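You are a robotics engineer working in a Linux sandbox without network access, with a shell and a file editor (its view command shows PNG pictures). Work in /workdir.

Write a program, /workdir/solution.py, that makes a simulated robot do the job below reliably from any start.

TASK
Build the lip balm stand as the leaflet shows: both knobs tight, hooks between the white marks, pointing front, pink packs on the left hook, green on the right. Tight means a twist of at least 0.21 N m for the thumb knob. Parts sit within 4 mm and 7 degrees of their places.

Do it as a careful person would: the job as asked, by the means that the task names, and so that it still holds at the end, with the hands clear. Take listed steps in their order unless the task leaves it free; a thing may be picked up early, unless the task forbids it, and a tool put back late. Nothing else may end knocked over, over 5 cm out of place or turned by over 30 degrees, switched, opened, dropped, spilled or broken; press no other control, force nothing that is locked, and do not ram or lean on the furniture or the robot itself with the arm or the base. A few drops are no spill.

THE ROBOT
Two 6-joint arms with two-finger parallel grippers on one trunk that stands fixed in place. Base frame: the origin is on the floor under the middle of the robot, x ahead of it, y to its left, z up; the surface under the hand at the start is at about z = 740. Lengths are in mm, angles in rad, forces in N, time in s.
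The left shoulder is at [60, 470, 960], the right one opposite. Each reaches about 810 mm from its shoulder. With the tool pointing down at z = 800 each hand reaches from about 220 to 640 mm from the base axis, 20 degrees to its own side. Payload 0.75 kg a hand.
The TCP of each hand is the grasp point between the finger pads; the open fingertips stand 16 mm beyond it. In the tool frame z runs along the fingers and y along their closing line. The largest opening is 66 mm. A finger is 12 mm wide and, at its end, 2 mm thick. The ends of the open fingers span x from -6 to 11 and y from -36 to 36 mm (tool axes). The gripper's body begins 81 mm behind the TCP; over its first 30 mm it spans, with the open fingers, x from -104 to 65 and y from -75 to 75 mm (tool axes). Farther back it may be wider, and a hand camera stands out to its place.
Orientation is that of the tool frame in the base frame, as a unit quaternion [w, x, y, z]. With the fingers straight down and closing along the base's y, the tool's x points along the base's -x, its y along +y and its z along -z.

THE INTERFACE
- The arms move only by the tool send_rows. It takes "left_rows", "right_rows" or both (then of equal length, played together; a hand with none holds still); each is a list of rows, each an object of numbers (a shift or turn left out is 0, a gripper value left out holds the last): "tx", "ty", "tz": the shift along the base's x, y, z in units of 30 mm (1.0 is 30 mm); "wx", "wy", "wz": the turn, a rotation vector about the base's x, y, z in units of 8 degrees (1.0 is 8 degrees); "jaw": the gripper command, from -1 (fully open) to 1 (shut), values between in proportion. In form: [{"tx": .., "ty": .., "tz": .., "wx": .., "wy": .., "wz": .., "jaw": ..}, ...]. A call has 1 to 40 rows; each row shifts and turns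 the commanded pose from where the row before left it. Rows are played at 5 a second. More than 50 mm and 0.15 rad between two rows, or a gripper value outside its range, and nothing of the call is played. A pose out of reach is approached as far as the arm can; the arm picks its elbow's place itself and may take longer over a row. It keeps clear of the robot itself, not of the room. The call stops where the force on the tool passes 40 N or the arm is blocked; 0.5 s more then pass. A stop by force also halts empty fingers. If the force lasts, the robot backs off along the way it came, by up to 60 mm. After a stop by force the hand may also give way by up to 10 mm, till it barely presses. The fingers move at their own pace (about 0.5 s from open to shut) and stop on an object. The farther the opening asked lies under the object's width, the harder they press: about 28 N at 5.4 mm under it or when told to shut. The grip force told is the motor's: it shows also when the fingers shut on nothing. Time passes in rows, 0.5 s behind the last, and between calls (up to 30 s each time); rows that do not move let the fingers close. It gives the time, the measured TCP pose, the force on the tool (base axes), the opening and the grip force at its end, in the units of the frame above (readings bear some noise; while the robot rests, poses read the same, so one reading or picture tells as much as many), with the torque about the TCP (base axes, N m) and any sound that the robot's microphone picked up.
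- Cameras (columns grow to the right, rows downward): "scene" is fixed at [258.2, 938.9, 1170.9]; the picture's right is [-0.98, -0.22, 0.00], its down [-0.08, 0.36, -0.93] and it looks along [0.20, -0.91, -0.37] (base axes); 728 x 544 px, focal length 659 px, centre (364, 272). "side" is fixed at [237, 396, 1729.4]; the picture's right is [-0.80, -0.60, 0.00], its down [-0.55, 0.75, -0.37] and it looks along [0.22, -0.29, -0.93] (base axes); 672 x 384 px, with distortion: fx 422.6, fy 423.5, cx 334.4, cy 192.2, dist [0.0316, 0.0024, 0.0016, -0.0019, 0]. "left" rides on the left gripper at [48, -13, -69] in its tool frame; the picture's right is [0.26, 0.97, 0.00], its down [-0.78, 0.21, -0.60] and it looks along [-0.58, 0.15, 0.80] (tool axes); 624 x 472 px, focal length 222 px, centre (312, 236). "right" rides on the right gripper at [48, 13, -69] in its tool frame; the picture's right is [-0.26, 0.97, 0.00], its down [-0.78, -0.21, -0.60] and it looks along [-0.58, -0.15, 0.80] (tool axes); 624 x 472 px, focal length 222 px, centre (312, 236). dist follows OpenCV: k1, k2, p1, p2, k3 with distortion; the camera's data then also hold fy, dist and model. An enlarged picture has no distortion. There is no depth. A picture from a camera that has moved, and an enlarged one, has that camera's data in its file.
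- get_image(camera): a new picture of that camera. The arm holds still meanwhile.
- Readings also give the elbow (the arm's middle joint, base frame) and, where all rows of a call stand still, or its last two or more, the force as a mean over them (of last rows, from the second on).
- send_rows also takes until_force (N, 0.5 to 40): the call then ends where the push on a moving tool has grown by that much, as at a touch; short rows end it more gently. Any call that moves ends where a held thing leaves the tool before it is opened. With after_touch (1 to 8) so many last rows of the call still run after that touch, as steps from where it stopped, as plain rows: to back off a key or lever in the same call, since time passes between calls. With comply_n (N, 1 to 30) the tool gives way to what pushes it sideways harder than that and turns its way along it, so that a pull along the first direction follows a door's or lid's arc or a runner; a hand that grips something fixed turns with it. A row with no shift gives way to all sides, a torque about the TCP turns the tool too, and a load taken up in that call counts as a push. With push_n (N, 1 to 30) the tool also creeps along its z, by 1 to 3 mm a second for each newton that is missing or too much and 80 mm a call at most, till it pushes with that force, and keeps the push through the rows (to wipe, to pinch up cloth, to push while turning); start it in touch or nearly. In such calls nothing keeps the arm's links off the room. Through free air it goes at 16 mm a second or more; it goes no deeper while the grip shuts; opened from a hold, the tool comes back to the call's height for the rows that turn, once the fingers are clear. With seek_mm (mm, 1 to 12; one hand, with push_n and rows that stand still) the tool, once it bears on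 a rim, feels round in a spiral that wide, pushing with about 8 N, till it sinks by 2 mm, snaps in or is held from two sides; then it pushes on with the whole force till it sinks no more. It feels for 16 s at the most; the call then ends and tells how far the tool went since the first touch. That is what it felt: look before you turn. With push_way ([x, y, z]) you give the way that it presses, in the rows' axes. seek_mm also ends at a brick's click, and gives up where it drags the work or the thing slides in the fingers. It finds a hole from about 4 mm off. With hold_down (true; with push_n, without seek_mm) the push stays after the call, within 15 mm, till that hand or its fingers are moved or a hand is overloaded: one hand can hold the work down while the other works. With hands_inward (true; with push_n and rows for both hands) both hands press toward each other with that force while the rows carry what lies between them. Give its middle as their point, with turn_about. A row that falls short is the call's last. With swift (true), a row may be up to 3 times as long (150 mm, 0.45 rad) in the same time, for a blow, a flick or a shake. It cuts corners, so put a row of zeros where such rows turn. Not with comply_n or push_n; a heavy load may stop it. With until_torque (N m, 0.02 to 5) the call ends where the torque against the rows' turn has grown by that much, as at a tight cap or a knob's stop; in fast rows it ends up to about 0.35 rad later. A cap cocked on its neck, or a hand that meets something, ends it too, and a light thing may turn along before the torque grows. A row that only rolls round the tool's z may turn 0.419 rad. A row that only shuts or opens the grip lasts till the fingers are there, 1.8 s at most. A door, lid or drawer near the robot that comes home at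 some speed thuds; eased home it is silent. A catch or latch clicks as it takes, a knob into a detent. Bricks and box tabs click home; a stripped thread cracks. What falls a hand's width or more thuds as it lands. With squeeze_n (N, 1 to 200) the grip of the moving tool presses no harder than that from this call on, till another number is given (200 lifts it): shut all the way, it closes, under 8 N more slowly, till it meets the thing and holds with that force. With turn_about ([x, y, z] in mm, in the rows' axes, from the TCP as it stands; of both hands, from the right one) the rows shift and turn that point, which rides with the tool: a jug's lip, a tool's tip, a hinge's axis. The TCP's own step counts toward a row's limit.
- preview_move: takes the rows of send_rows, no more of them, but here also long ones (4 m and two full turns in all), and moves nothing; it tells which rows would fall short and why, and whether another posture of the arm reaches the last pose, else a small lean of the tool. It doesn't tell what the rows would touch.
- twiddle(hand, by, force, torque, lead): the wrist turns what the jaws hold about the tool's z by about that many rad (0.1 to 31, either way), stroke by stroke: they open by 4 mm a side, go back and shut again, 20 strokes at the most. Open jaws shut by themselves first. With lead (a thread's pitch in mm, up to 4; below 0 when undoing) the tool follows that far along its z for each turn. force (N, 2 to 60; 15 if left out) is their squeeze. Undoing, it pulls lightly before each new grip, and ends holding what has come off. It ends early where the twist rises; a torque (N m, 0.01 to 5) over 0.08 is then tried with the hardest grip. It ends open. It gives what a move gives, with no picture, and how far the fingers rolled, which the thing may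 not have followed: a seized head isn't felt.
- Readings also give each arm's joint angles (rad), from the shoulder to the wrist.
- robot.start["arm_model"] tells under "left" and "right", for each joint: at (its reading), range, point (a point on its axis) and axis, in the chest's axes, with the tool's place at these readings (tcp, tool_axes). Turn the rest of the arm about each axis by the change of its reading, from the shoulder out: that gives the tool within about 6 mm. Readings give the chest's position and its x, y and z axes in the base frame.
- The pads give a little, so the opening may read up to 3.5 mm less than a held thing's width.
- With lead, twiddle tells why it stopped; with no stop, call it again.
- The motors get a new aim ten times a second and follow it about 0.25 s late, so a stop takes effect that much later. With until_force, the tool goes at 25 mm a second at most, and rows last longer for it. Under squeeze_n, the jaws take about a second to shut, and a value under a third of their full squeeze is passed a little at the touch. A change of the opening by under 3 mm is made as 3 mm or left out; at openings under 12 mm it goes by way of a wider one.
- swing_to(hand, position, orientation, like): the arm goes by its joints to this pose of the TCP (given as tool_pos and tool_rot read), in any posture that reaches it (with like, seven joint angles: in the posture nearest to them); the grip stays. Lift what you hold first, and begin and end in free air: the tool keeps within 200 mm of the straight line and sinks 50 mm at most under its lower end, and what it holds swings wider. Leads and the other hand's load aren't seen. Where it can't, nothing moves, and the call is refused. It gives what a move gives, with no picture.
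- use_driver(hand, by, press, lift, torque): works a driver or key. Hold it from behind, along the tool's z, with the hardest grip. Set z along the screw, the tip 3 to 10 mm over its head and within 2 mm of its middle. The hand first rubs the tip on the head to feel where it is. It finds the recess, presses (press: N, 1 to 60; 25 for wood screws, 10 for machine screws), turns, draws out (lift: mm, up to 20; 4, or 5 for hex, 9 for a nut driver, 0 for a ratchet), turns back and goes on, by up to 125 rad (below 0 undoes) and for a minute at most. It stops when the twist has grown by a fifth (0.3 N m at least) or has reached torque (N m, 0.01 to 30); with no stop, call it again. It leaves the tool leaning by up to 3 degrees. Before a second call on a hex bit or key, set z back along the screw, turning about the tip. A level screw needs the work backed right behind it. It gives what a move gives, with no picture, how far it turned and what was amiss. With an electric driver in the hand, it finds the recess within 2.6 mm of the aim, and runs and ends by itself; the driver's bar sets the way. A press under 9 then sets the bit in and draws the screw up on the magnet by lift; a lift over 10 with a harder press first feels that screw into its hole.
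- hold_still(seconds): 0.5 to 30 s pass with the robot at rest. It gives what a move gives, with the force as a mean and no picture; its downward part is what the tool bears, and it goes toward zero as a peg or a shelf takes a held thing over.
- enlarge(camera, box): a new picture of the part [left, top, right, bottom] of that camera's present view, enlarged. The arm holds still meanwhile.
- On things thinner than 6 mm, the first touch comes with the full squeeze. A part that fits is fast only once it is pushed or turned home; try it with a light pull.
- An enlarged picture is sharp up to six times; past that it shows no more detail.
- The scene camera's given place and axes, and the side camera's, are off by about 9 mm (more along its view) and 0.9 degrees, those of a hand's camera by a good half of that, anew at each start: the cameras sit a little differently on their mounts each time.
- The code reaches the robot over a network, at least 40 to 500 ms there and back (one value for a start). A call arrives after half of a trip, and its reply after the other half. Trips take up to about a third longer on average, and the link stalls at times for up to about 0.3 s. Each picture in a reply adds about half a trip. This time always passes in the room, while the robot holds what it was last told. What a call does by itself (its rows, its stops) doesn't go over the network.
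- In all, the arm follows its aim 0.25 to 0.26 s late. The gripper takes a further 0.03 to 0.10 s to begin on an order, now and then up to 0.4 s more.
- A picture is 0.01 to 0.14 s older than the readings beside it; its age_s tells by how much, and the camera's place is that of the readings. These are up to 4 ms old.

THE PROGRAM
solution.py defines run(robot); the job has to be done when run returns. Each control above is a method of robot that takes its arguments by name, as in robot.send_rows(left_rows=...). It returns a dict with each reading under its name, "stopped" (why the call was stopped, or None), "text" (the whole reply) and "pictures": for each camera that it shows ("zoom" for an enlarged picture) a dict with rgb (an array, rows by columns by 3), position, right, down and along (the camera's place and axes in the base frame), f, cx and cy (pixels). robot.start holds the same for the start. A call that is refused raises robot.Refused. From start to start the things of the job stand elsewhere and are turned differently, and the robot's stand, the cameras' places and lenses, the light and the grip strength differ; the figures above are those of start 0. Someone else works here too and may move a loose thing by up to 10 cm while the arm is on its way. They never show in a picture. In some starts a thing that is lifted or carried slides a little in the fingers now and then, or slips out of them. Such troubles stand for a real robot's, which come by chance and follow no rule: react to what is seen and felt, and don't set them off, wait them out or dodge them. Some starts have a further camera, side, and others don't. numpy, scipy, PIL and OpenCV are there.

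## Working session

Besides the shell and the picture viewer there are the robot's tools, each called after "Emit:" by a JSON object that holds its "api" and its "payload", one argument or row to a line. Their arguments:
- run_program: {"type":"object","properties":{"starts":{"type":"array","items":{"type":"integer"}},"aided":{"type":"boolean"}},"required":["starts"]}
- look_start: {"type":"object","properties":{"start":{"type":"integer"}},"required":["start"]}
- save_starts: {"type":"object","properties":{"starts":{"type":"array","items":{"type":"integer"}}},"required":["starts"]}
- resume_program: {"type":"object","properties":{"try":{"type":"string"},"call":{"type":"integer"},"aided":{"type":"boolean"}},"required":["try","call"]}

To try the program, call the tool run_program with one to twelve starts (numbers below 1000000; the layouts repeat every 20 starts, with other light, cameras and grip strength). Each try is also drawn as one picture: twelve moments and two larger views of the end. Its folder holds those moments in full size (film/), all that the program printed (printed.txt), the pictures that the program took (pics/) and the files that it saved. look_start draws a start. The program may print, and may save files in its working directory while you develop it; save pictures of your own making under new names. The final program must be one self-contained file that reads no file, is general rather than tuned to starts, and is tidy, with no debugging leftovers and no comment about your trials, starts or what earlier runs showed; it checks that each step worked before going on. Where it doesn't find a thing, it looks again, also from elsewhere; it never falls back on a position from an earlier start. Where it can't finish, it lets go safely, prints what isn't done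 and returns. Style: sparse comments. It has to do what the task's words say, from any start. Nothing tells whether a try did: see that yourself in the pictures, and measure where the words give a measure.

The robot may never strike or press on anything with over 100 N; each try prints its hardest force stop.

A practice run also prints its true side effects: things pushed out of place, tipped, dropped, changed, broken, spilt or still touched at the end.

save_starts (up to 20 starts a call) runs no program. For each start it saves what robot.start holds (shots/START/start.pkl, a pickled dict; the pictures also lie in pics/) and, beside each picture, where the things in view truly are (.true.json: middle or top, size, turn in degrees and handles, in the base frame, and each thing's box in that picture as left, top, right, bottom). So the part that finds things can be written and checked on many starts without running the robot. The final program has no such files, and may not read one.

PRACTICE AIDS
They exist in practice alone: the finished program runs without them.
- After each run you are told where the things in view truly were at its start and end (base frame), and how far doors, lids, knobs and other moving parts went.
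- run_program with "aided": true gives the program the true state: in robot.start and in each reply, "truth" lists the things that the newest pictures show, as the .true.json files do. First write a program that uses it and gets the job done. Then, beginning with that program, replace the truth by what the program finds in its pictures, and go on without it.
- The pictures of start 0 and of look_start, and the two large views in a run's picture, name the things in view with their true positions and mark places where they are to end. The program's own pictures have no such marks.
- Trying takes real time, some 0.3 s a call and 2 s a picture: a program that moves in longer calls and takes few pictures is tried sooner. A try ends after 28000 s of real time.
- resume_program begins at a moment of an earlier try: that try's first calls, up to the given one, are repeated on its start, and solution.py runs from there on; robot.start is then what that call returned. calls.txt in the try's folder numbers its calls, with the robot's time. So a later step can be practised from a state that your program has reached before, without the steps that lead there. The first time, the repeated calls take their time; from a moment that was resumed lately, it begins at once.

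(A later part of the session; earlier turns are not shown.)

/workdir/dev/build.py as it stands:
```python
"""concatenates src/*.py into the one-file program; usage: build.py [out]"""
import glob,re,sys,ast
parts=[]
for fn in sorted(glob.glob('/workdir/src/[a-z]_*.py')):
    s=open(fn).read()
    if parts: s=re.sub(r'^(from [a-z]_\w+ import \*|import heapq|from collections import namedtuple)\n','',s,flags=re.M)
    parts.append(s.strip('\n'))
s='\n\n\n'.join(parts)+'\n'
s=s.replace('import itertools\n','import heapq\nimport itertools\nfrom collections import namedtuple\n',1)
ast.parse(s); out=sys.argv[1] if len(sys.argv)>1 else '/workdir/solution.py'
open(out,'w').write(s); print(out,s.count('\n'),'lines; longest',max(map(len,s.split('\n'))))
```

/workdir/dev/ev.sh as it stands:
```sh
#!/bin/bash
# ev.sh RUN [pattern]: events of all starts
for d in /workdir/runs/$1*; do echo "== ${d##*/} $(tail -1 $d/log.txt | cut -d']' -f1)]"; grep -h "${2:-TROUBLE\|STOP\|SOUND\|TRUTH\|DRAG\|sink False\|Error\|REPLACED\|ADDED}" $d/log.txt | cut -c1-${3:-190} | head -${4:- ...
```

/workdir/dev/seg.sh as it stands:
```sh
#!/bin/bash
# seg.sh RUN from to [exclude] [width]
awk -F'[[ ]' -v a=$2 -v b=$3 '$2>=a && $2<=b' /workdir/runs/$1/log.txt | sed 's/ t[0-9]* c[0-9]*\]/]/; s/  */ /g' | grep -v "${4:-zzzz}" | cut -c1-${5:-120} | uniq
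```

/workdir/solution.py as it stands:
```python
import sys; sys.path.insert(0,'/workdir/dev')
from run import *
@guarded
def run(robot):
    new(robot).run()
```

Emit:
{"api": "run_program", "payload": {
  "starts": [21,28,38,23,25,27,29,33,34,39,20,42],
  "aided": true
}}

```text
start 21: the program ran to its end; ended at 1482 s after 994 calls; force stops 0; side effects: none; picture: runs/037_start21/film.png
truly, at the start (base frame, mm): stand foot middle [521.0, 158.0, 764.0], turned 9.0 degrees; square post middle [517.0, 312.0, 748.0], turned -86.0 degrees; square post middle [512.0, 410.0, 748.0], turned -80.0 degrees; cross bar middle [357.0, 138.0, 750.0], turned -89.0 degrees; display hook middle [528.0, -58.0, 787.0], turned -71.0 degrees; lip balm pack middle [340.0, -123.0, 801.0], turned -71.0 degrees; lip balm pack middle [429.0, -181.0, 801.0], turned -71.0 degrees; display hook middle [556.0, -137.0, 787.0], turned -71.0 degrees; lip balm pack middle [368.0, -203.0, 801.0], turned -71.0 degrees; lip balm pack middle [402.0, -102.0, 801.0], turned -71.0 degrees; thumb knob middle [332.0, 334.0, 750.0], turned 84.0 degrees; thumb knob middle [323.0, 393.0, 750.0], turned 113.0 degrees; parts block middle [469.0, -123.0, 768.0], turned -71.0 degrees; lotion pump middle [398.0, 484.0, 815.0], turned 0.0 degrees; lotion pump middle [473.0, 484.0, 815.0], turned 0.0 degrees; lotion pump middle [548.0, 484.0, 815.0], turned 0.0 degrees
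truly, at the end (base frame, mm): stand foot middle [521.0, 158.0, 764.0], turned 9.0 degrees; square post middle [419.0, 172.0, 864.0], turned -80.0 degrees; square post middle [613.0, 202.0, 864.0], turned -82.0 degrees; cross bar middle [516.0, 187.0, 952.0], turned -171.0 degrees; display hook middle [564.0, 151.0, 953.0], turned 9.0 degrees; lip balm pack middle [478.0, 153.0, 904.0], turned 9.0 degrees; lip balm pack middle [482.0, 123.0, 905.0], turned 9.0 degrees; display hook middle [480.0, 138.0, 953.0], turned 9.0 degrees; lip balm pack middle [566.0, 137.0, 905.0], turned 9.0 degrees; lip balm pack middle [561.0, 164.0, 904.0], turned 9.0 degrees; thumb knob middle [419.0, 172.0, 972.0], turned 65.0 degrees; thumb knob middle [613.0, 202.0, 972.0], turned -102.0 degrees; lotion pump middle [398.0, 484.0, 815.0], turned 0.0 degrees; lotion pump middle [473.0, 484.0, 815.0], turned 0.0 degrees; lotion pump middle [548.0, 484.0, 815.0], turned 0.0 degrees; pump rack middle [473.0, 490.0, 785.0], turned -90.0 degrees
Trying again: the post had to be drawn into the open first
The stand is built.

start 28: the program ran to its end; ended at 1742 s after 1153 calls; force stops 0; side effects: none; picture: runs/037_start28/film.png
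truly, at the start (base frame, mm): stand foot middle [514.0, 196.0, 764.0], turned 179.0 degrees; square post middle [506.0, 311.0, 748.0], turned -92.0 degrees; square post middle [516.0, 403.0, 748.0], turned -79.0 degrees; cross bar middle [323.0, 126.0, 750.0], turned -71.0 degrees; display hook middle [522.0, -37.0, 787.0], turned -87.0 degrees; lip balm pack middle [323.0, -47.0, 801.0], turned -87.0 degrees; lip balm pack middle [393.0, -128.0, 801.0], turned -87.0 degrees; display hook middle [526.0, -121.0, 787.0], turned -87.0 degrees; lip balm pack middle [328.0, -131.0, 801.0], turned -87.0 degrees; lip balm pack middle [388.0, -44.0, 801.0], turned -87.0 degrees; thumb knob middle [324.0, 324.0, 750.0], turned 59.0 degrees; thumb knob middle [320.0, 399.0, 750.0], turned 76.0 degrees; parts block middle [447.0, -83.0, 768.0], turned -87.0 degrees; lotion pump middle [398.0, 484.0, 815.0], turned 0.0 degrees; lotion pump middle [473.0, 484.0, 815.0], turned 0.0 degrees; lotion pump middle [548.0, 484.0, 815.0], turned 0.0 degrees
truly, at the end (base frame, mm): stand foot middle [516.0, 200.0, 764.0], turned 176.0 degrees; square post middle [417.0, 177.0, 864.0], turned 176.0 degrees; square post middle [612.0, 165.0, 864.0], turned -95.0 degrees; cross bar middle [514.0, 172.0, 952.0], turned -3.0 degrees; display hook middle [475.0, 217.0, 952.0], turned 177.0 degrees; lip balm pack middle [559.0, 227.0, 905.0], turned 177.0 degrees; lip balm pack middle [558.0, 198.0, 904.0], turned 177.0 degrees; display hook middle [558.0, 212.0, 952.0], turned 177.0 degrees; lip balm pack middle [476.0, 233.0, 905.0], turned 178.0 degrees; lip balm pack middle [474.0, 202.0, 904.0], turned 176.0 degrees; thumb knob middle [612.0, 166.0, 972.0], turned -96.0 degrees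; thumb knob middle [417.0, 178.0, 972.0], turned -164.0 degrees; lotion pump middle [398.0, 484.0, 815.0], turned 0.0 degrees; lotion pump middle [473.0, 484.0, 815.0], turned 0.0 degrees; lotion pump middle [548.0, 484.0, 815.0], turned 0.0 degrees; pump rack middle [473.0, 490.0, 785.0], turned -90.0 degrees
Trying again: the hook has shifted in the fingers
The stand is built.

start 38: the program ran to its end; ended at 1793 s after 1207 calls; force stops 0; side effects: none; picture: runs/037_start38/film.png
truly, at the start (base frame, mm): stand foot middle [549.0, 153.0, 764.0], turned -85.0 degrees; square post middle [501.0, 322.0, 748.0], turned -95.0 degrees; square post middle [518.0, 401.0, 748.0], turned -96.0 degrees; cross bar middle [383.0, 121.0, 750.0], turned 100.0 degrees; display hook middle [614.0, -56.0, 787.0], turned -95.0 degrees; lip balm pack middle [416.0, -39.0, 801.0], turned -95.0 degrees; lip balm pack middle [473.0, -128.0, 801.0], turned -95.0 degrees; display hook middle [607.0, -140.0, 787.0], turned -95.0 degrees; lip balm pack middle [408.0, -122.0, 801.0], turned -95.0 degrees; lip balm pack middle [481.0, -44.0, 801.0], turned -95.0 degrees; thumb knob middle [309.0, 301.0, 750.0], turned 117.0 degrees; thumb knob middle [305.0, 396.0, 750.0], turned 94.0 degrees; parts block middle [534.0, -91.0, 768.0], turned -95.0 degrees; lotion pump middle [398.0, 484.0, 815.0], turned 0.0 degrees; lotion pump middle [473.0, 484.0, 815.0], turned 0.0 degrees
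truly, at the end (base frame, mm): stand foot middle [549.0, 153.0, 764.0], turned -85.0 degrees; square post middle [569.0, 254.0, 864.0], turned -86.0 degrees; square post middle [587.0, 58.0, 864.0], turned -86.0 degrees; cross bar middle [578.0, 156.0, 952.0], turned 96.0 degrees; display hook middle [531.0, 195.0, 953.0], turned -84.0 degrees; lip balm pack middle [545.0, 196.0, 904.0], turned -84.0 degrees; lip balm pack middle [515.0, 193.0, 905.0], turned -84.0 degrees; display hook middle [539.0, 108.0, 953.0], turned -84.0 degrees; lip balm pack middle [555.0, 110.0, 904.0], turned -89.0 degrees; lip balm pack middle [521.0, 107.0, 905.0], turned -83.0 degrees; thumb knob middle [587.0, 58.0, 972.0], turned 165.0 degrees; thumb knob middle [569.0, 253.0, 972.0], turned -44.0 degrees; lotion pump middle [398.0, 484.0, 815.0], turned 0.0 degrees; lotion pump middle [473.0, 484.0, 815.0], turned 0.0 degrees; lotion pump middle [548.0, 484.0, 815.0], turned 0.0 degrees; pump rack middle [473.0, 490.0, 785.0], turned -90.0 degrees
Trying again: the post has shifted
Trying again: the post had to be drawn into the open first
Trying again: the pack isn't on the rod
The stand is built.

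start 23: the program ran to its end; ended at 1582 s after 1099 calls; force stops 0; side effects: none; picture: runs/037_start23/film.png
truly, at the start (base frame, mm): stand foot middle [468.0, 99.0, 764.0], turned -86.0 degrees; square post middle [470.0, 267.0, 748.0], turned -87.0 degrees; square post middle [431.0, 354.0, 748.0], turned -77.0 degrees; cross bar middle [295.0, 93.0, 750.0], turned -72.0 degrees; display hook middle [543.0, -118.0, 787.0], turned -89.0 degrees; lip balm pack middle [344.0, -122.0, 801.0], turned -89.0 degrees; lip balm pack middle [410.0, -204.0, 801.0], turned -89.0 degrees; display hook middle [544.0, -202.0, 787.0], turned -89.0 degrees; lip balm pack middle [345.0, -206.0, 801.0], turned -89.0 degrees; lip balm pack middle [409.0, -120.0, 801.0], turned -89.0 degrees; thumb knob middle [317.0, 244.0, 750.0], turned -8.0 degrees; thumb knob middle [269.0, 395.0, 750.0], turned 10.0 degrees; parts block middle [466.0, -161.0, 768.0], turned -89.0 degrees; lotion pump middle [348.0, 434.0, 815.0], turned 0.0 degrees; lotion pump middle [423.0, 434.0, 815.0], turned 0.0 degrees; lotion pump middle [498.0, 434.0, 815.0], turned 0.0 degrees
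truly, at the end (base frame, mm): stand foot middle [450.0, 75.0, 764.0], turned -70.0 degrees; square post middle [510.0, -8.0, 864.0], turned -161.0 degrees; square post middle [444.0, 177.0, 864.0], turned -71.0 degrees; cross bar middle [476.0, 85.0, 952.0], turned 110.0 degrees; display hook middle [450.0, 31.0, 952.0], turned -70.0 degrees; lip balm pack middle [435.0, 113.0, 904.0], turned -70.0 degrees; lip balm pack middle [407.0, 103.0, 905.0], turned -70.0 degrees; display hook middle [422.0, 109.0, 952.0], turned -70.0 degrees; lip balm pack middle [463.0, 36.0, 904.0], turned -70.0 degrees; lip balm pack middle [436.0, 26.0, 905.0], turned -70.0 degrees; thumb knob middle [509.0, -8.0, 972.0], turned -171.0 degrees; thumb knob middle [443.0, 177.0, 972.0], turned -88.0 degrees; lotion pump middle [348.0, 434.0, 815.0], turned 0.0 degrees; lotion pump middle [423.0, 434.0, 815.0], turned 0.0 degrees; lotion pump middle [498.0, 434.0, 815.0], turned 0.0 degrees; pump rack middle [423.0, 440.0, 785.0], turned -90.0 degrees
Trying again: the knob wasn't caught
Trying again: the green pack wasn't caught
The stand is built.

start 25: the program ran to its end; ended at 1574 s after 1111 calls; force stops 0; side effects: none; picture: runs/037_start25/film.png
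truly, at the start (base frame, mm): stand foot middle [539.0, 146.0, 764.0], turned -94.0 degrees; square post middle [520.0, 315.0, 748.0], turned -90.0 degrees; square post middle [498.0, 400.0, 748.0], turned -84.0 degrees; cross bar middle [359.0, 164.0, 750.0], turned -121.0 degrees; display hook middle [601.0, -86.0, 787.0], turned -106.0 degrees; lip balm pack middle [410.0, -32.0, 801.0], turned -106.0 degrees; lip balm pack middle [449.0, -131.0, 801.0], turned -106.0 degrees; display hook middle [578.0, -167.0, 787.0], turned -106.0 degrees; lip balm pack middle [387.0, -113.0, 801.0], turned -106.0 degrees; lip balm pack middle [472.0, -50.0, 801.0], turned -106.0 degrees; thumb knob middle [346.0, 316.0, 750.0], turned -61.0 degrees; thumb knob middle [345.0, 410.0, 750.0], turned 153.0 degrees; folded teal t-shirt middle [464.0, -818.0, 791.0], turned -90.0 degrees; folded teal t-shirt middle [464.0, -824.0, 770.0], turned -89.0 degrees; lotion pump middle [398.0, 484.0, 815.0], turned 0.0 degrees; folded teal t-shirt middle [469.0, -819.0, 750.0], turned -91.0 degrees
truly, at the end (base frame, mm): stand foot middle [556.0, 120.0, 764.0], turned -96.0 degrees; square post middle [575.0, 20.0, 864.0], turned -98.0 degrees; square post middle [596.0, 214.0, 864.0], turned -96.0 degrees; cross bar middle [584.0, 118.0, 952.0], turned -96.0 degrees; display hook middle [546.0, 165.0, 953.0], turned -96.0 degrees; lip balm pack middle [560.0, 163.0, 904.0], turned -96.0 degrees; lip balm pack middle [531.0, 167.0, 905.0], turned -96.0 degrees; display hook middle [537.0, 81.0, 953.0], turned -96.0 degrees; lip balm pack middle [551.0, 79.0, 904.0], turned -95.0 degrees; lip balm pack middle [523.0, 82.0, 905.0], turned -96.0 degrees; thumb knob middle [574.0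, 20.0, 972.0], turned 171.0 degrees; thumb knob middle [595.0, 215.0, 972.0], turned 12.0 degrees; lotion pump middle [398.0, 484.0, 815.0], turned 0.0 degrees; lotion pump middle [473.0, 484.0, 815.0], turned 0.0 degrees; lotion pump middle [548.0, 484.0, 815.0], turned 0.0 degrees; pump rack middle [473.0, 490.0, 785.0], turned -90.0 degrees
The stand is built.

start 27: the program ran to its end; ended at 1666 s after 1058 calls; force stops 0; side effects: none; picture: runs/037_start27/film.png
truly, at the start (base frame, mm): stand foot middle [548.0, 169.0, 764.0], turned -92.0 degrees; square post middle [520.0, 315.0, 748.0], turned -90.0 degrees; square post middle [495.0, 390.0, 748.0], turned -96.0 degrees; cross bar middle [350.0, 153.0, 750.0], turned -58.0 degrees; display hook middle [556.0, -22.0, 787.0], turned -94.0 degrees; lip balm pack middle [358.0, -10.0, 801.0], turned -94.0 degrees; lip balm pack middle [418.0, -98.0, 801.0], turned -94.0 degrees; display hook middle [551.0, -106.0, 787.0], turned -94.0 degrees; lip balm pack middle [353.0, -94.0, 801.0], turned -94.0 degrees; lip balm pack middle [423.0, -14.0, 801.0], turned -94.0 degrees; thumb knob middle [337.0, 292.0, 750.0], turned 111.0 degrees; thumb knob middle [316.0, 417.0, 750.0], turned 104.0 degrees; lotion pump middle [398.0, 484.0, 815.0], turned 0.0 degrees; lotion pump middle [473.0, 484.0, 815.0], turned 0.0 degrees; parts block middle [477.0, -59.0, 768.0], turned -94.0 degrees; lotion pump middle [548.0, 484.0, 815.0], turned 0.0 degrees
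truly, at the end (base frame, mm): stand foot middle [548.0, 169.0, 764.0], turned -92.0 degrees; square post middle [582.0, 266.0, 864.0], turned -91.0 degrees; square post middle [573.0, 70.0, 864.0], turned -94.0 degrees; cross bar middle [577.0, 168.0, 952.0], turned -93.0 degrees; display hook middle [532.0, 129.0, 953.0], turned -93.0 degrees; lip balm pack middle [549.0, 213.0, 905.0], turned -93.0 degrees; lip balm pack middle [521.0, 214.0, 905.0], turned -92.0 degrees; display hook middle [536.0, 213.0, 953.0], turned -93.0 degrees; lip balm pack middle [546.0, 128.0, 905.0], turned -92.0 degrees; lip balm pack middle [517.0, 130.0, 905.0], turned -92.0 degrees; thumb knob middle [581.0, 266.0, 972.0], turned -6.0 degrees; thumb knob middle [573.0, 70.0, 972.0], turned -42.0 degrees; lotion pump middle [398.0, 484.0, 815.0], turned 0.0 degrees; lotion pump middle [473.0, 484.0, 815.0], turned 0.0 degrees; lotion pump middle [548.0, 484.0, 815.0], turned 0.0 degrees; pump rack middle [473.0, 490.0, 785.0], turned -90.0 degrees
The stand is built.

start 29: the program ran to its end; ended at 1777 s after 936 calls; force stops 0; side effects: none; picture: runs/037_start29/film.png
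truly, at the start (base frame, mm): stand foot middle [479.0, 202.0, 764.0], turned 123.0 degrees; square post middle [525.0, 377.0, 748.0], turned -90.0 degrees; square post middle [488.0, 416.0, 748.0], turned -93.0 degrees; cross bar middle [296.0, 205.0, 750.0], turned 84.0 degrees; display hook middle [508.0, -20.0, 787.0], turned -85.0 degrees; lip balm pack middle [310.0, -35.0, 801.0], turned -85.0 degrees; lip balm pack middle [381.0, -114.0, 801.0], turned -85.0 degrees; display hook middle [515.0, -103.0, 787.0], turned -85.0 degrees; lip balm pack middle [317.0, -119.0, 801.0], turned -85.0 degrees; lip balm pack middle [375.0, -30.0, 801.0], turned -85.0 degrees; thumb knob middle [318.0, 379.0, 750.0], turned 107.0 degrees; thumb knob middle [311.0, 469.0, 750.0], turned 10.0 degrees; parts block middle [435.0, -68.0, 768.0], turned -85.0 degrees; lotion pump middle [473.0, 534.0, 815.0], turned 0.0 degrees; lotion pump middle [398.0, 534.0, 815.0], turned 0.0 degrees; lotion pump middle [548.0, 534.0, 815.0], turned 0.0 degrees
truly, at the end (base frame, mm): stand foot middle [479.0, 202.0, 764.0], turned 123.0 degrees; square post middle [401.0, 268.0, 864.0], turned -58.0 degrees; square post middle [508.0, 103.0, 864.0], turned -148.0 degrees; cross bar middle [455.0, 187.0, 952.0], turned 123.0 degrees; display hook middle [467.0, 246.0, 953.0], turned 123.0 degrees; lip balm pack middle [526.0, 183.0, 905.0], turned 123.0 degrees; lip balm pack middle [501.0, 167.0, 904.0], turned 124.0 degrees; display hook middle [513.0, 175.0, 953.0], turned 123.0 degrees; lip balm pack middle [480.0, 255.0, 905.0], turned 123.0 degrees; lip balm pack middle [454.0, 238.0, 904.0], turned 124.0 degrees; thumb knob middle [401.0, 268.0, 972.0], turned 157.0 degrees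; thumb knob middle [508.0, 104.0, 972.0], turned 135.0 degrees; lotion pump middle [398.0, 534.0, 815.0], turned 0.0 degrees; lotion pump middle [473.0, 534.0, 815.0], turned 0.0 degrees; teal t-shirt middle [475.0, -429.0, 763.0], its own corners (two of the hem, then the upper outer ends) [[398.0, -478.0, 742.0], [484.0, -509.0, 755.0], [557.0, -493.0, 751.0], [407.0, -346.0, 741.0]], the middle of its top edge [586.0, -423.0, 754.0], 24% lying open; lotion pump middle [548.0, 534.0, 815.0], turned 0.0 degrees
The stand is built.

start 33: the program ran to its end; ended at 1837 s after 945 calls; force stops 0; side effects: none; picture: runs/037_start33/film.png
truly, at the start (base frame, mm): stand foot middle [481.0, 138.0, 764.0], turned -90.0 degrees; square post middle [525.0, 284.0, 748.0], turned -88.0 degrees; square post middle [522.0, 413.0, 748.0], turned -101.0 degrees; cross bar middle [329.0, 123.0, 750.0], turned 94.0 degrees; display hook middle [526.0, -94.0, 787.0], turned -104.0 degrees; lip balm pack middle [333.0, -46.0, 801.0], turned -104.0 degrees; lip balm pack middle [376.0, -143.0, 801.0], turned -104.0 degrees; display hook middle [505.0, -175.0, 787.0], turned -104.0 degrees; lip balm pack middle [313.0, -127.0, 801.0], turned -104.0 degrees; lip balm pack middle [396.0, -61.0, 801.0], turned -104.0 degrees; thumb knob middle [371.0, 328.0, 750.0], turned -58.0 degrees; thumb knob middle [322.0, 397.0, 750.0], turned -138.0 degrees; parts block middle [441.0, -116.0, 768.0], turned -104.0 degrees; lotion pump middle [398.0, 484.0, 815.0], turned 0.0 degrees; lotion pump middle [473.0, 484.0, 815.0], turned 0.0 degrees; lotion pump middle [548.0, 484.0, 815.0], turned 0.0 degrees
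truly, at the end (base frame, mm): stand foot middle [459.0, 136.0, 764.0], turned -96.0 degrees; square post middle [500.0, 230.0, 864.0], turned -97.0 degrees; square post middle [479.0, 36.0, 864.0], turned -97.0 degrees; cross bar middle [489.0, 133.0, 952.0], turned 84.0 degrees; display hook middle [442.0, 96.0, 953.0], turned -96.0 degrees; lip balm pack middle [466.0, 177.0, 905.0], turned -96.0 degrees; lip balm pack middle [437.0, 180.0, 905.0], turned -97.0 degrees; display hook middle [451.0, 179.0, 953.0], turned -96.0 degrees; lip balm pack middle [457.0, 94.0, 904.0], turned -96.0 degrees; lip balm pack middle [426.0, 98.0, 905.0], turned -95.0 degrees; thumb knob middle [479.0, 36.0, 972.0], turned -176.0 degrees; thumb knob middle [499.0, 230.0, 972.0], turned 127.0 degrees; lotion pump middle [398.0, 484.0, 815.0], turned 0.0 degrees; lotion pump middle [473.0, 484.0, 815.0], turned 0.0 degrees; lotion pump middle [548.0, 484.0, 815.0], turned 0.0 degrees; pump rack middle [473.0, 490.0, 785.0], turned -90.0 degrees
Trying again: the knob wasn't caught
The stand is built.

start 34: the program ran to its end; ended at 1429 s after 947 calls; force stops 0; side effects: none; picture: runs/037_start34/film.png
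truly, at the start (base frame, mm): stand foot middle [491.0, 103.0, 764.0], turned -84.0 degrees; square post middle [463.0, 277.0, 748.0], turned -91.0 degrees; square post middle [477.0, 346.0, 748.0], turned -104.0 degrees; cross bar middle [353.0, 131.0, 750.0], turned -97.0 degrees; display hook middle [531.0, -97.0, 787.0], turned -86.0 degrees; lip balm pack middle [332.0, -111.0, 801.0], turned -86.0 degrees; lip balm pack middle [403.0, -190.0, 801.0], turned -86.0 degrees; display hook middle [537.0, -181.0, 787.0], turned -86.0 degrees; lip balm pack middle [338.0, -195.0, 801.0], turned -86.0 degrees; lip balm pack middle [397.0, -107.0, 801.0], turned -86.0 degrees; thumb knob middle [291.0, 214.0, 750.0], turned 115.0 degrees; thumb knob middle [278.0, 294.0, 750.0], turned 74.0 degrees; lotion pump middle [348.0, 434.0, 815.0], turned 0.0 degrees; lotion pump middle [423.0, 434.0, 815.0], turned 0.0 degrees; parts block middle [457.0, -145.0, 768.0], turned -86.0 degrees; lotion pump middle [498.0, 434.0, 815.0], turned 0.0 degrees
truly, at the end (base frame, mm): stand foot middle [490.0, 103.0, 764.0], turned -84.0 degrees; square post middle [530.0, 8.0, 864.0], turned -176.0 degrees; square post middle [510.0, 203.0, 864.0], turned -86.0 degrees; cross bar middle [520.0, 105.0, 952.0], turned -84.0 degrees; display hook middle [473.0, 142.0, 953.0], turned -84.0 degrees; lip balm pack middle [488.0, 144.0, 905.0], turned -83.0 degrees; lip balm pack middle [456.0, 141.0, 905.0], turned -84.0 degrees; display hook middle [481.0, 59.0, 953.0], turned -84.0 degrees; lip balm pack middle [466.0, 58.0, 905.0], turned -84.0 degrees; lip balm pack middle [496.0, 61.0, 905.0], turned -84.0 degrees; thumb knob middle [510.0, 203.0, 972.0], turned -33.0 degrees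; thumb knob middle [530.0, 8.0, 972.0], turned -139.0 degrees; lotion pump middle [348.0, 434.0, 815.0], turned 0.0 degrees; lotion pump middle [423.0, 434.0, 815.0], turned 0.0 degrees; lotion pump middle [498.0, 434.0, 815.0], turned 0.0 degrees; pump rack middle [423.0, 440.0, 785.0], turned -90.0 degrees
The stand is built.

start 39: the program ran to its end; ended at 1642 s after 1079 calls; force stops 0; side effects: none; picture: runs/037_start39/film.png
truly, at the start (base frame, mm): stand foot middle [479.0, 165.0, 764.0], turned -178.0 degrees; square post middle [485.0, 284.0, 748.0], turned -96.0 degrees; square post middle [481.0, 410.0, 748.0], turned -84.0 degrees; cross bar middle [272.0, 171.0, 750.0], turned -89.0 degrees; display hook middle [521.0, -64.0, 787.0], turned -79.0 degrees; lip balm pack middle [326.0, -102.0, 801.0], turned -79.0 degrees; lip balm pack middle [406.0, -172.0, 801.0], turned -79.0 degrees; display hook middle [537.0, -146.0, 787.0], turned -79.0 degrees; lip balm pack middle [342.0, -185.0, 801.0], turned -79.0 degrees; lip balm pack middle [390.0, -90.0, 801.0], turned -79.0 degrees; thumb knob middle [303.0, 343.0, 750.0], turned 94.0 degrees; thumb knob middle [267.0, 418.0, 750.0], turned -124.0 degrees; lotion pump middle [423.0, 484.0, 815.0], turned 0.0 degrees; lotion pump middle [348.0, 484.0, 815.0], turned 0.0 degrees; lotion pump middle [498.0, 484.0, 815.0], turned 0.0 degrees; pump rack middle [423.0, 490.0, 785.0], turned -90.0 degrees
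truly, at the end (base frame, mm): stand foot middle [463.0, 129.0, 764.0], turned -167.0 degrees; square post middle [566.0, 122.0, 864.0], turned -78.0 degrees; square post middle [374.0, 78.0, 864.0], turned -168.0 degrees; cross bar middle [469.0, 100.0, 952.0], turned -167.0 degrees; display hook middle [500.0, 151.0, 953.0], turned -167.0 degrees; lip balm pack middle [503.0, 137.0, 905.0], turned -168.0 degrees; lip balm pack middle [497.0, 166.0, 906.0], turned -167.0 degrees; display hook middle [418.0, 132.0, 953.0], turned -167.0 degrees; lip balm pack middle [421.0, 119.0, 905.0], turned -167.0 degrees; lip balm pack middle [414.0, 149.0, 906.0], turned -167.0 degrees; thumb knob middle [374.0, 78.0, 972.0], turned -155.0 degrees; thumb knob middle [566.0, 122.0, 972.0], turned 77.0 degrees; lotion pump middle [348.0, 484.0, 815.0], turned 0.0 degrees; lotion pump middle [423.0, 484.0, 815.0], turned 0.0 degrees; lotion pump middle [498.0, 484.0, 815.0], turned 0.0 degrees; pump rack middle [423.0, 490.0, 785.0], turned -90.0 degrees
Trying again: the post had to be drawn into the open first
The stand is built.

start 20: the program ran to its end; ended at 1473 s after 953 calls; force stops 0; side effects: none; picture: runs/037_start20/film.png
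truly, at the start (base frame, mm): stand foot middle [512.0, 185.0, 764.0], turned 170.0 degrees; square post middle [547.0, 328.0, 748.0], turned -93.0 degrees; square post middle [543.0, 402.0, 748.0], turned -101.0 degrees; cross bar middle [342.0, 163.0, 750.0], turned -91.0 degrees; display hook middle [572.0, -56.0, 787.0], turned -83.0 degrees; lip balm pack middle [375.0, -80.0, 801.0], turned -83.0 degrees; lip balm pack middle [449.0, -156.0, 801.0], turned -83.0 degrees; display hook middle [582.0, -140.0, 787.0], turned -83.0 degrees; lip balm pack middle [385.0, -163.0, 801.0], turned -83.0 degrees; lip balm pack middle [439.0, -72.0, 801.0], turned -83.0 degrees; thumb knob middle [313.0, 332.0, 750.0], turned 64.0 degrees; thumb knob middle [355.0, 405.0, 750.0], turned 56.0 degrees; lotion pump middle [473.0, 484.0, 815.0], turned 0.0 degrees; lotion pump middle [398.0, 484.0, 815.0], turned 0.0 degrees; lotion pump middle [548.0, 484.0, 815.0], turned 0.0 degrees; pump rack middle [473.0, 490.0, 785.0], turned -90.0 degrees
truly, at the end (base frame, mm): stand foot middle [512.0, 185.0, 764.0], turned 170.0 degrees; square post middle [604.0, 139.0, 864.0], turned -100.0 degrees; square post middle [410.0, 172.0, 864.0], turned 169.0 degrees; cross bar middle [507.0, 156.0, 952.0], turned 170.0 degrees; display hook middle [473.0, 205.0, 953.0], turned 170.0 degrees; lip balm pack middle [559.0, 206.0, 905.0], turned 170.0 degrees; lip balm pack middle [554.0, 177.0, 905.0], turned 169.0 degrees; display hook middle [557.0, 191.0, 953.0], turned 170.0 degrees; lip balm pack middle [471.0, 191.0, 904.0], turned 170.0 degrees; lip balm pack middle [477.0, 220.0, 905.0], turned 169.0 degrees; thumb knob middle [604.0, 139.0, 972.0], turned -62.0 degrees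; thumb knob middle [410.0, 172.0, 972.0], turned -49.0 degrees; lotion pump middle [398.0, 484.0, 815.0], turned 0.0 degrees; lotion pump middle [473.0, 484.0, 815.0], turned 0.0 degrees; lotion pump middle [548.0, 484.0, 815.0], turned 0.0 degrees; pump rack middle [473.0, 490.0, 785.0], turned -90.0 degrees
Trying again: no free way for the left arm
The stand is built.

start 42: the program ran to its end; ended at 1453 s after 1008 calls; force stops 0; side effects: none; picture: runs/037_start42/film.png
truly, at the start (base frame, mm): stand foot middle [543.0, 202.0, 764.0], turned -96.0 degrees; square post middle [525.0, 368.0, 748.0], turned -92.0 degrees; square post middle [518.0, 431.0, 748.0], turned -100.0 degrees; cross bar middle [375.0, 187.0, 750.0], turned 62.0 degrees; display hook middle [552.0, -26.0, 787.0], turned -98.0 degrees; lip balm pack middle [355.0, 2.0, 801.0], turned -98.0 degrees; lip balm pack middle [407.0, -90.0, 801.0], turned -98.0 degrees; display hook middle [540.0, -109.0, 787.0], turned -98.0 degrees; lip balm pack middle [343.0, -81.0, 801.0], turned -98.0 degrees; lip balm pack middle [419.0, -7.0, 801.0], turned -98.0 degrees; thumb knob middle [307.0, 337.0, 750.0], turned -135.0 degrees; thumb knob middle [372.0, 366.0, 750.0], turned 81.0 degrees; lotion pump middle [398.0, 534.0, 815.0], turned 0.0 degrees; parts block middle [470.0, -57.0, 768.0], turned -98.0 degrees; lotion pump middle [473.0, 534.0, 815.0], turned 0.0 degrees; lotion pump middle [548.0, 534.0, 815.0], turned 0.0 degrees
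truly, at the end (base frame, mm): stand foot middle [543.0, 202.0, 764.0], turned -96.0 degrees; square post middle [561.0, 101.0, 864.0], turned -97.0 degrees; square post middle [583.0, 296.0, 864.0], turned 173.0 degrees; cross bar middle [571.0, 199.0, 952.0], turned 84.0 degrees; display hook middle [524.0, 162.0, 953.0], turned -96.0 degrees; lip balm pack middle [548.0, 244.0, 904.0], turned -95.0 degrees; lip balm pack middle [517.0, 248.0, 905.0], turned -96.0 degrees; display hook middle [533.0, 246.0, 953.0], turned -96.0 degrees; lip balm pack middle [539.0, 161.0, 904.0], turned -95.0 degrees; lip balm pack middle [509.0, 164.0, 905.0], turned -95.0 degrees; thumb knob middle [561.0, 101.0, 972.0], turned -8.0 degrees; thumb knob middle [582.0, 296.0, 972.0], turned -113.0 degrees; lotion pump middle [398.0, 534.0, 815.0], turned 0.0 degrees; lotion pump middle [473.0, 534.0, 815.0], turned 0.0 degrees; teal t-shirt middle [475.0, -429.0, 763.0], its own corners (two of the hem, then the upper outer ends) [[398.0, -478.0, 742.0], [484.0, -509.0, 755.0], [557.0, -492.0, 751.0], [407.0, -346.0, 741.0]], the middle of its top edge [586.0, -423.0, 754.0], 24% lying open; lotion pump middle [548.0, 534.0, 815.0], turned 0.0 degrees
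Trying again: the thumb knob isn't where it should be
The stand is built.
```

```bash
cd /workdir && for d in runs/037*; do echo ${d##*_} $(grep -h SCORE $d/log.txt | cut -d'|' -f2,4,5); done; dev/ev.sh 037 "TROUBLE\|STOP\|SOUND\|DRAG\|SHY\|CORRECT\|LAYDOWN\|INHAND" 170 10
```

```text
start20 bar [ -0.1 29.4 212. ]y0t0 | hook [ 41.9 -12.9 213. ]y0t2 [-43.3 -13.7 213. ]y0t2 | pack [ 40.5 -28.4 165. ]y-1t1 [ 41.4 1.2 164. ]y0t1 [-42.6 -28.8 165. ]y0t3 [-42.8 0.6 165. ]y-1t1
start21 bar [ -0.4 29.4 212. ]y-180t0 | hook [ 41.4 -13.6 213. ]y0t2 [-43.6 -13.3 213. ]y0t2 | pack [ 40.4 -0.3 164. ]y0t1 [ 41.2 -27.8 165. ]y0t1 [-43.3 1.8 164. ]y0t1 [-44. -28.5 165. ]y0t1
start23 bar [ -0.5 27.9 212. ]y-180t1 | hook [ 41.3 -15. 212. ]y0t3 [-41.5 -14.7 212. ]y0t3 | pack [ 41.1 -1.1 164. ]y0t1 [ 41.3 -29.9 165. ]y0t1 [-40.8 -1.1 164. ]y0t2 [-41. -30.8 165. ]y0t2
start25 bar [ -0.9 28.1 212. ]y0t0 | hook [ 40.8 -14.8 213. ]y0t2 [-43.7 -14.6 213. ]y0t2 | pack [ 41.2 -28.8 165. ]y0t1 [ 41.3 -0.7 164. ]y1t1 [-43.2 -0.5 164. ]y0t1 [-44.1 -29.8 165. ]y0t1
start27 bar [ -0. 29. 212.]y-1t0 | hook [ 40.5 -14.6 213. ]y-1t2 [-43.6 -13.5 213. ]y-1t2 | pack [ 40.1 -29.6 165. ]y0t2 [ 41. -0.6 165. ]y0t2 [-44. -0.5 165. ]y-1t1 [-44. -28.6 165. ]y0t1
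start28 bar [ 0. 28.1 212. ]y-179t1 | hook [ 42.1 -14.1 212. ]y1t3 [-41.1 -14.9 212. ]y1t3 | pack [ 42. 0.9 164. ]y0t1 [ 42.2 -30.1 165. ]y2t1 [-41. -29.9 165. ]y1t1 [-42. -0.9 164. ]y1t1
start29 bar [ 0.5 28.3 212. ]y0t0 | hook [ 43.4 -13.9 213. ]y0t2 [-41.2 -13.8 213. ]y0t2 | pack [ 43.8 1.4 164. ]y1t3 [ 43.9 -29.7 165. ]y0t1 [-41.3 0.6 164. ]y1t1 [-41.5 -29.1 165. ]y0t1
start33 bar [ -0.2 30.1 212. ]y-180t0 | hook [ 41.6 -12.7 213. ]y0t2 [-41.9 -12.5 213. ]y0t2 | pack [ 41.2 -28.8 165. ]y1t1 [ 42. 2.4 164. ]y0t1 [-41.5 2.7 165. ]y0t1 [-41.5 -26.5 165. ]y-1t2
start34 bar [ 1.1 30. 212. ]y0t0 | hook [ 42.8 -13.5 213. ]y0t2 [-40.6 -12.8 213. ]y0t2 | pack [ 42.2 -28.6 165. ]y0t2 [ 42.4 1.6 165. ]y0t2 [-41. 2.3 165. ]y1t1 [-41.3 -29.8 165. ]y0t1
start38 bar [ -0.5 29.2 212. ]y-179t0 | hook [ 44. -13.9 213. ]y1t3 [-43.4 -14.3 213. ]y1t3 | pack [ 43.4 2.2 164. ]y-4t2 [ 43.4 -31.9 165. ]y2t1 [-42.8 -30.4 165. ]y1t1 [-43.2 -0.2 164. ]y1t1
start39 bar [ 0.7 29.6 212. ]y0t0 | hook [ 43.2 -13. 213. ]y0t2 [-41. -13.1 213. ]y0t2 | pack [ 43.2 0.3 165. ]y0t2 [ 43.2 -30.5 166. ]y0t1 [-40.8 1.2 165. ]y-1t1 [-41.5 -28.4 166. ]y0t1
start42 bar [ 0.1 28.2 212. ]y-180t0 | hook [ 41.8 -14.7 213. ]y0t3 [-42.7 -14.5 213. ]y0t3 | pack [ 41.2 0.3 164. ]y1t1 [ 41.3 -29.8 165. ]y1t1 [-42.3 0.6 164. ]y1t1 [-43. -30.7 165. ]y0t2
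== 037_start20 [953 t1473 c159]
[800 t1199 c132] TROUBLE no free way for the left arm | travel < grasp < fetch < mount < advance
== 037_start21 [994 t1482 c127]
[86 t144 c38] TROUBLE the post had to be drawn into the open first | grasp < fetch < mount < advance
== 037_start23 [1099 t1582 c130]
[710 t1021 c76] TROUBLE the knob wasn't caught | tighten < finish < advance
[961 t1382 c109] TROUBLE the green pack wasn't caught | grasp < fetch < mount < advance
== 037_start25 [1111 t1574 c139]
== 037_start27 [1058 t1666 c138]
== 037_start28 [1153 t1742 c165]
[802 t1160 c108] TROUBLE the hook has shifted in the fingers | align < insert < set_hook < mount < advance
== 037_start29 [936 t1776 c136]
== 037_start33 [945 t1836 c157]
[548 t1073 c75] STOP send_rows stopped in row 14 (left hand): the held thing left the tool; the commanded pose is now the measured one 
[559 t1090 c77] TROUBLE the knob wasn't caught | tighten < finish < advance
[582 t1144 c83] STOP send_rows stopped in row 16 (left hand): the held thing left the tool; the commanded pose is now the measured one 
[589 t1160 c83] STOP send_rows stopped in row 16 (left hand): the held thing left the tool; the commanded pose is now the measured one 
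== 037_start34 [947 t1428 c137]
== 037_start38 [1207 t1792 c135]
[104 t157 c42] TROUBLE the post has shifted | grasp < fetch < mount < advance
[126 t187 c44] TROUBLE the post had to be drawn into the open first | grasp < fetch < mount < advance
[1159 t1696 c128] TROUBLE the pack isn't on the rod | slide_pack < set_pack < mount < advance
== 037_start39 [1079 t1642 c169]
[121 t188 c48] TROUBLE the post had to be drawn into the open first | grasp < fetch < mount < advance
[712 t999 c98] DRAG [488.1 174.4 740.1] 171.1 ('left', array([98., 30., 62.]), array([-0.9,  0. , -0.5]), '[487.4 145.8 740.1] -171.0')
[729 t1028 c99] DRAGGED [483.1 145.2 740.1] -174.4
[729 t1028 c100] DRAG [483.1 145.2 740.1] -174.4 ('left', array([98., 30., 62.]), array([-0.6,  0.6, -0.5]), '[465.7 121.2 740.1] -165.4')
[744 t1058 c104] DRAGGED [467.4 125.2 740.1] -167.3
== 037_start42 [1008 t1453 c144]
[201 t310 c59] TROUBLE the thumb knob isn't where it should be | survey < grasp < fetch < mount < advance
```

```bash
cd /workdir && cp -r src tmp/src_bak5 && python3 dev/build.py tmp/built_v1.py
```

```text
tmp/built_v1.py 2537 lines; longest 140
```

```bash
cd /workdir && python3 dev/build.py && head -30 solution.py
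```

```text
/workdir/solution.py 2537 lines; longest 140
"""Builds the lip balm stand: posts, cross bar, knobs, hooks and packs, in the leaflet's order.

One Kalman filter holds the arms' errors, the cameras' mounts and the parts' poses, and is fed by
matching the parts' edges in the pictures. One hand works while the other one watches.
Lengths are in mm and angles in rad; a pose is a 4 x 4 matrix in the base frame.
"""
import heapq
import itertools
from collections import namedtuple

import cv2
import numpy as np
from scipy.linalg import block_diag
from scipy.spatial import ConvexHull
from scipy.spatial.transform import Rotation

TABLE = 740.0
X, Y, Z = np.eye(3)
HANDS = ("left", "right")
DEG = np.pi / 180
NAMES = dict(foot="foot", block="parts block", knob="thumb knob", bar="cross bar", rack="pump rack", post="post",
             hook="hook", pink="pink pack", green="green pack")


class Trouble(Exception):
    """A step went wrong and has to be taken up afresh."""
    body = None


class Missing(Trouble):
```

Emit:
{"api": "run_program", "payload": {
  "starts": [44,50]
}}

```text
start 44: the program ran to its end; ended at 1566 s after 1073 calls; force stops 0; side effects: none; picture: runs/038_start44/film.png
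truly, at the start (base frame, mm): stand foot middle [510.0, 170.0, 764.0], turned 95.0 degrees; square post middle [520.0, 315.0, 748.0], turned -90.0 degrees; square post middle [491.0, 412.0, 748.0], turned -88.0 degrees; cross bar middle [323.0, 33.0, 750.0], turned -100.0 degrees; display hook middle [634.0, -105.0, 787.0], turned -112.0 degrees; lip balm pack middle [449.0, -32.0, 801.0], turned -112.0 degrees; lip balm pack middle [478.0, -134.0, 801.0], turned -112.0 degrees; display hook middle [603.0, -183.0, 787.0], turned -112.0 degrees; lip balm pack middle [418.0, -110.0, 801.0], turned -112.0 degrees; lip balm pack middle [510.0, -56.0, 801.0], turned -112.0 degrees; thumb knob middle [315.0, 268.0, 750.0], turned 70.0 degrees; thumb knob middle [325.0, 346.0, 750.0], turned 85.0 degrees; lotion pump middle [398.0, 484.0, 815.0], turned 0.0 degrees; lotion pump middle [473.0, 484.0, 815.0], turned 0.0 degrees; parts block middle [547.0, -116.0, 768.0], turned -112.0 degrees; lotion pump middle [548.0, 484.0, 815.0], turned 0.0 degrees
truly, at the end (base frame, mm): stand foot middle [460.0, 175.0, 764.0], turned 119.0 degrees; square post middle [481.0, 75.0, 864.0], turned -153.0 degrees; square post middle [386.0, 246.0, 864.0], turned -63.0 degrees; cross bar middle [433.0, 161.0, 952.0], turned -61.0 degrees; display hook middle [450.0, 218.0, 953.0], turned 119.0 degrees; lip balm pack middle [503.0, 153.0, 905.0], turned 119.0 degrees; lip balm pack middle [479.0, 138.0, 905.0], turned 119.0 degrees; display hook middle [491.0, 145.0, 953.0], turned 119.0 degrees; lip balm pack middle [438.0, 211.0, 905.0], turned 119.0 degrees; lip balm pack middle [463.0, 225.0, 905.0], turned 119.0 degrees; thumb knob middle [386.0, 246.0, 972.0], turned -178.0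 degrees; thumb knob middle [481.0, 76.0, 972.0], turned -93.0 degrees; lotion pump middle [398.0, 484.0, 815.0], turned 0.0 degrees; lotion pump middle [473.0, 484.0, 815.0], turned 0.0 degrees; lotion pump middle [548.0, 484.0, 815.0], turned 0.0 degrees; pump rack middle [473.0, 490.0, 785.0], turned -90.0 degrees
Trying again: the post had to be drawn into the open first
Trying again: no free way for the left arm
The stand is built.

start 50: the program ran to its end; ended at 2616 s after 1351 calls; force stops 0; side effects: none; picture: runs/038_start50/film.png
truly, at the start (base frame, mm): stand foot middle [578.0, 20.0, 764.0], turned 91.0 degrees; square post middle [569.0, 176.0, 748.0], turned -88.0 degrees; square post middle [570.0, 265.0, 748.0], turned -81.0 degrees; cross bar middle [405.0, 23.0, 750.0], turned -70.0 degrees; display hook middle [694.0, -224.0, 787.0], turned -94.0 degrees; lip balm pack middle [496.0, -211.0, 801.0], turned -94.0 degrees; lip balm pack middle [555.0, -299.0, 801.0], turned -94.0 degrees; display hook middle [689.0, -307.0, 787.0], turned -94.0 degrees; lip balm pack middle [490.0, -294.0, 801.0], turned -94.0 degrees; lip balm pack middle [561.0, -215.0, 801.0], turned -94.0 degrees; thumb knob middle [377.0, 161.0, 750.0], turned 92.0 degrees; thumb knob middle [419.0, 258.0, 750.0], turned 62.0 degrees; parts block middle [615.0, -261.0, 768.0], turned -94.0 degrees; teal t-shirt middle [525.0, -629.0, 763.0], its own corners (two of the hem, then the upper outer ends) [[448.0, -678.0, 742.0], [534.0, -709.0, 755.0], [607.0, -693.0, 751.0], [457.0, -546.0, 741.0]], the middle of its top edge [636.0, -623.0, 754.0], 24% lying open; lotion pump middle [448.0, 334.0, 815.0], turned 0.0 degrees; lotion pump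 middle [523.0, 334.0, 815.0], turned 0.0 degrees
truly, at the end (base frame, mm): stand foot middle [528.0, 28.0, 764.0], turned -146.0 degrees; square post middle [464.0, -52.0, 864.0], turned 34.0 degrees; square post middle [625.0, 58.0, 864.0], turned -146.0 degrees; cross bar middle [545.0, 4.0, 952.0], turned 34.0 degrees; display hook middle [485.0, 15.0, 953.0], turned -146.0 degrees; lip balm pack middle [562.0, 51.0, 905.0], turned -147.0 degrees; lip balm pack middle [546.0, 73.0, 905.0], turned -146.0 degrees; display hook middle [554.0, 62.0, 953.0], turned -146.0 degrees; lip balm pack middle [494.0, 3.0, 904.0], turned -146.0 degrees; lip balm pack middle [476.0, 28.0, 905.0], turned -148.0 degrees; thumb knob middle [625.0, 58.0, 972.0], turned -47.0 degrees; thumb knob middle [464.0, -52.0, 972.0], turned 67.0 degrees; lotion pump middle [448.0, 334.0, 815.0], turned 0.0 degrees; lotion pump middle [523.0, 334.0, 815.0], turned 0.0 degrees; pump rack middle [523.0, 340.0, 785.0], turned -90.0 degrees; lotion pump middle [598.0, 334.0, 815.0], turned 0.0 degrees
Trying again: the hook isn't where it should be
The stand is built.
```

View /workdir/runs/038_start50/film.png

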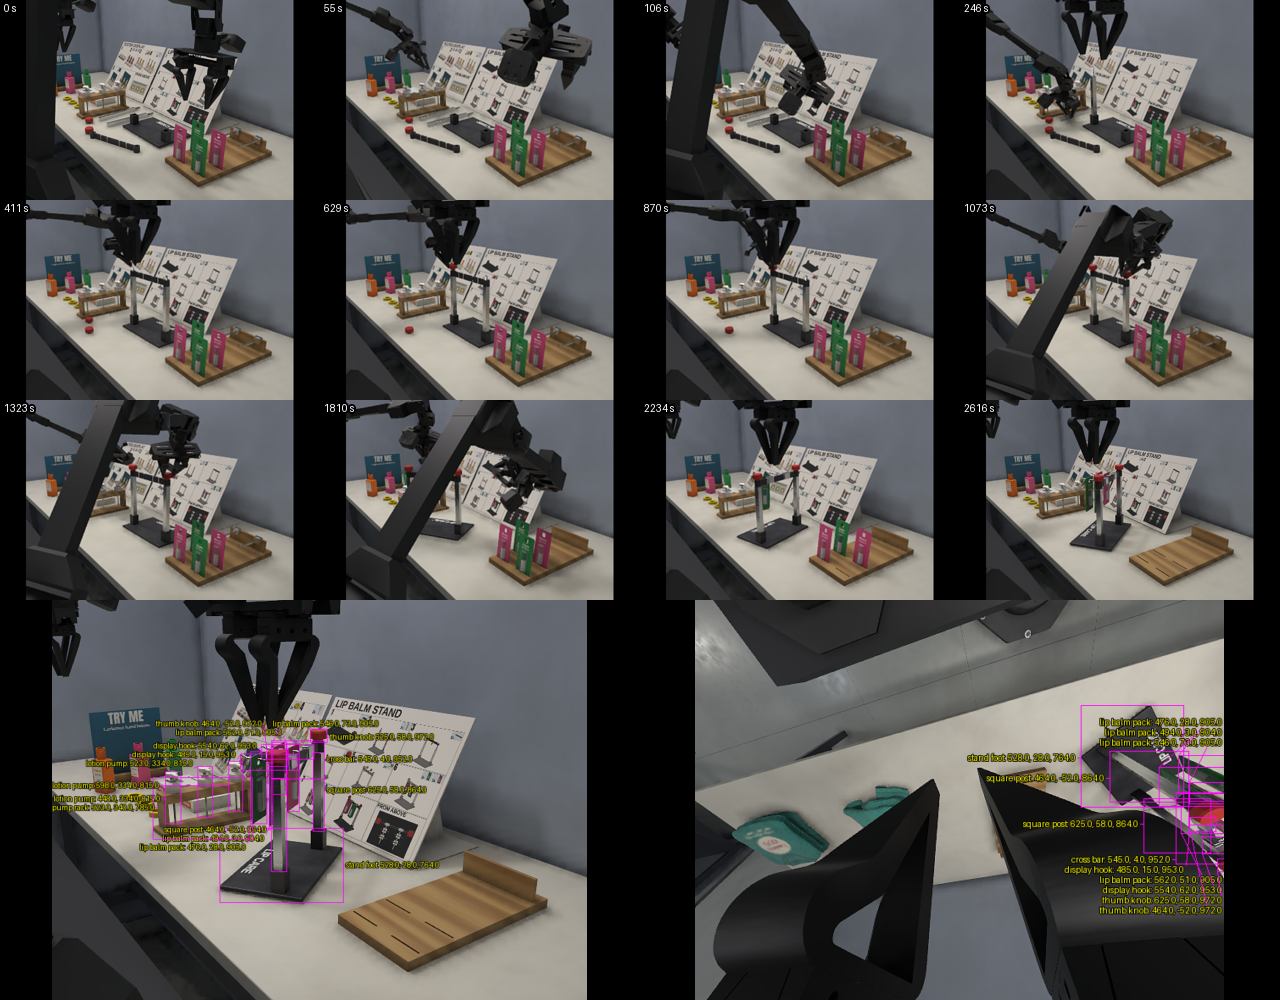

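```bash
cd /workdir && cp solution.py tmp/built_v1.py; dev/seg.sh 037_start33 520 600 "pic\|settle" 130 | head -60
```

```text
[522] grip left 43 -> 42.7
[524] survey knob sigma [0.3 0.1 0.2 | 0.2 0.3 0.1] abs[ 6.5 5. -0.5] rel[ 2.5 -0.1 0.6]
[524] left 2.8 twist [np.float64(-0.01), np.float64(-0.02)]
[528] grip left 0 -> 30.5
[536] twist 0.33 w29.6
[537] twist 0.33 w29.7
[538] twist 0.38 w29.9
[539] twist 0.37 w30.0
[541] grip left 43 -> 43.0
[543] survey knob sigma [0.3 0.1 0.2 | 0.2 0.3 0.1] abs[ 7.5 5.1 -0.2] rel[ 2.9 -0. 0.8]
[543] left 3.9 twist [np.float64(0.01), np.float64(-0.01)]
[547] grip left 0 -> 29.8
[548] STOP send_rows stopped in row 14 (left hand): the held thing left the tool; the commanded pose is now the measured one 
[550] grip left 43 -> 43.4
[554] survey knob sigma [0.2 0.1 0.2 | 0.1 0.3 0.1] abs[22.9 16.2 -2.2] rel[ 0.3 5.7 -0.2]
[554] left -0.6 twist [np.float64(0.02), np.float64(0.01)]
[559] grip left 0 -> 24.6
[559] TROUBLE the knob wasn't caught | tighten < finish < advance
[560] grip left 32.6 -> 33.7
[561] stroke ('left', 16, array([-0.19, 0.46, -0.87]))
[562] travel left [ 493. 53. 1024.] err [2.9 1.9 2.3 | 0.5 -0.1 0.3]
[566] travel right [ 303. 51. 1017.] err [-1.0 0.6 1.6 | 0.1 0.1 0.5]
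[567] survey knob sigma [4.9 5.6 4.5 | 1.2 1.3 1.8] abs[20.4 8.6 0.9]
[572] travel right [377. -51. 995.] err [-0.1 0.7 -0.3 | -0.0 -0.4 -0.1]
[575] travel right [ 498. -167. 986.] err [1.6 -1.9 -2.5 | -0.4 -0.2 0.2]
[576] survey knob sigma [0.4 0.4 1.2 | 0.6 0.5 0.2] abs[13.7 8.1 7.1] rel[-2.7 0.9 3.1]
[576] left 10.5 twist [np.float64(-0.02), np.float64(0.01)]
[581] grip left 0 -> 30.5
[582] STOP send_rows stopped in row 16 (left hand): the held thing left the tool; the commanded pose is now the measured one 
[584] grip left 43 -> 42.8
[588] grip left 0 -> 30.4
[589] STOP send_rows stopped in row 16 (left hand): the held thing left the tool; the commanded pose is now the measured one 
[591] grip left 43 -> 43.4
[595] travel right [ 348. -180. 1017.] err [-0.2 -1.1 5.3 | 0.3 -0.9 0.3]
[597] travel right [ 513. -67. 1008.] err [-0.9 -0.6 2.9 | -0.1 -1.0 0.3]
[598] survey knob sigma [0.2 0.2 0.2 | 0.4 0.3 0.2] abs[8.9 5.7 3.9] rel[-3.3 -0.1 0.9]
[598] left -0.7 twist [np.float64(0.01), np.float64(0.07)]
```

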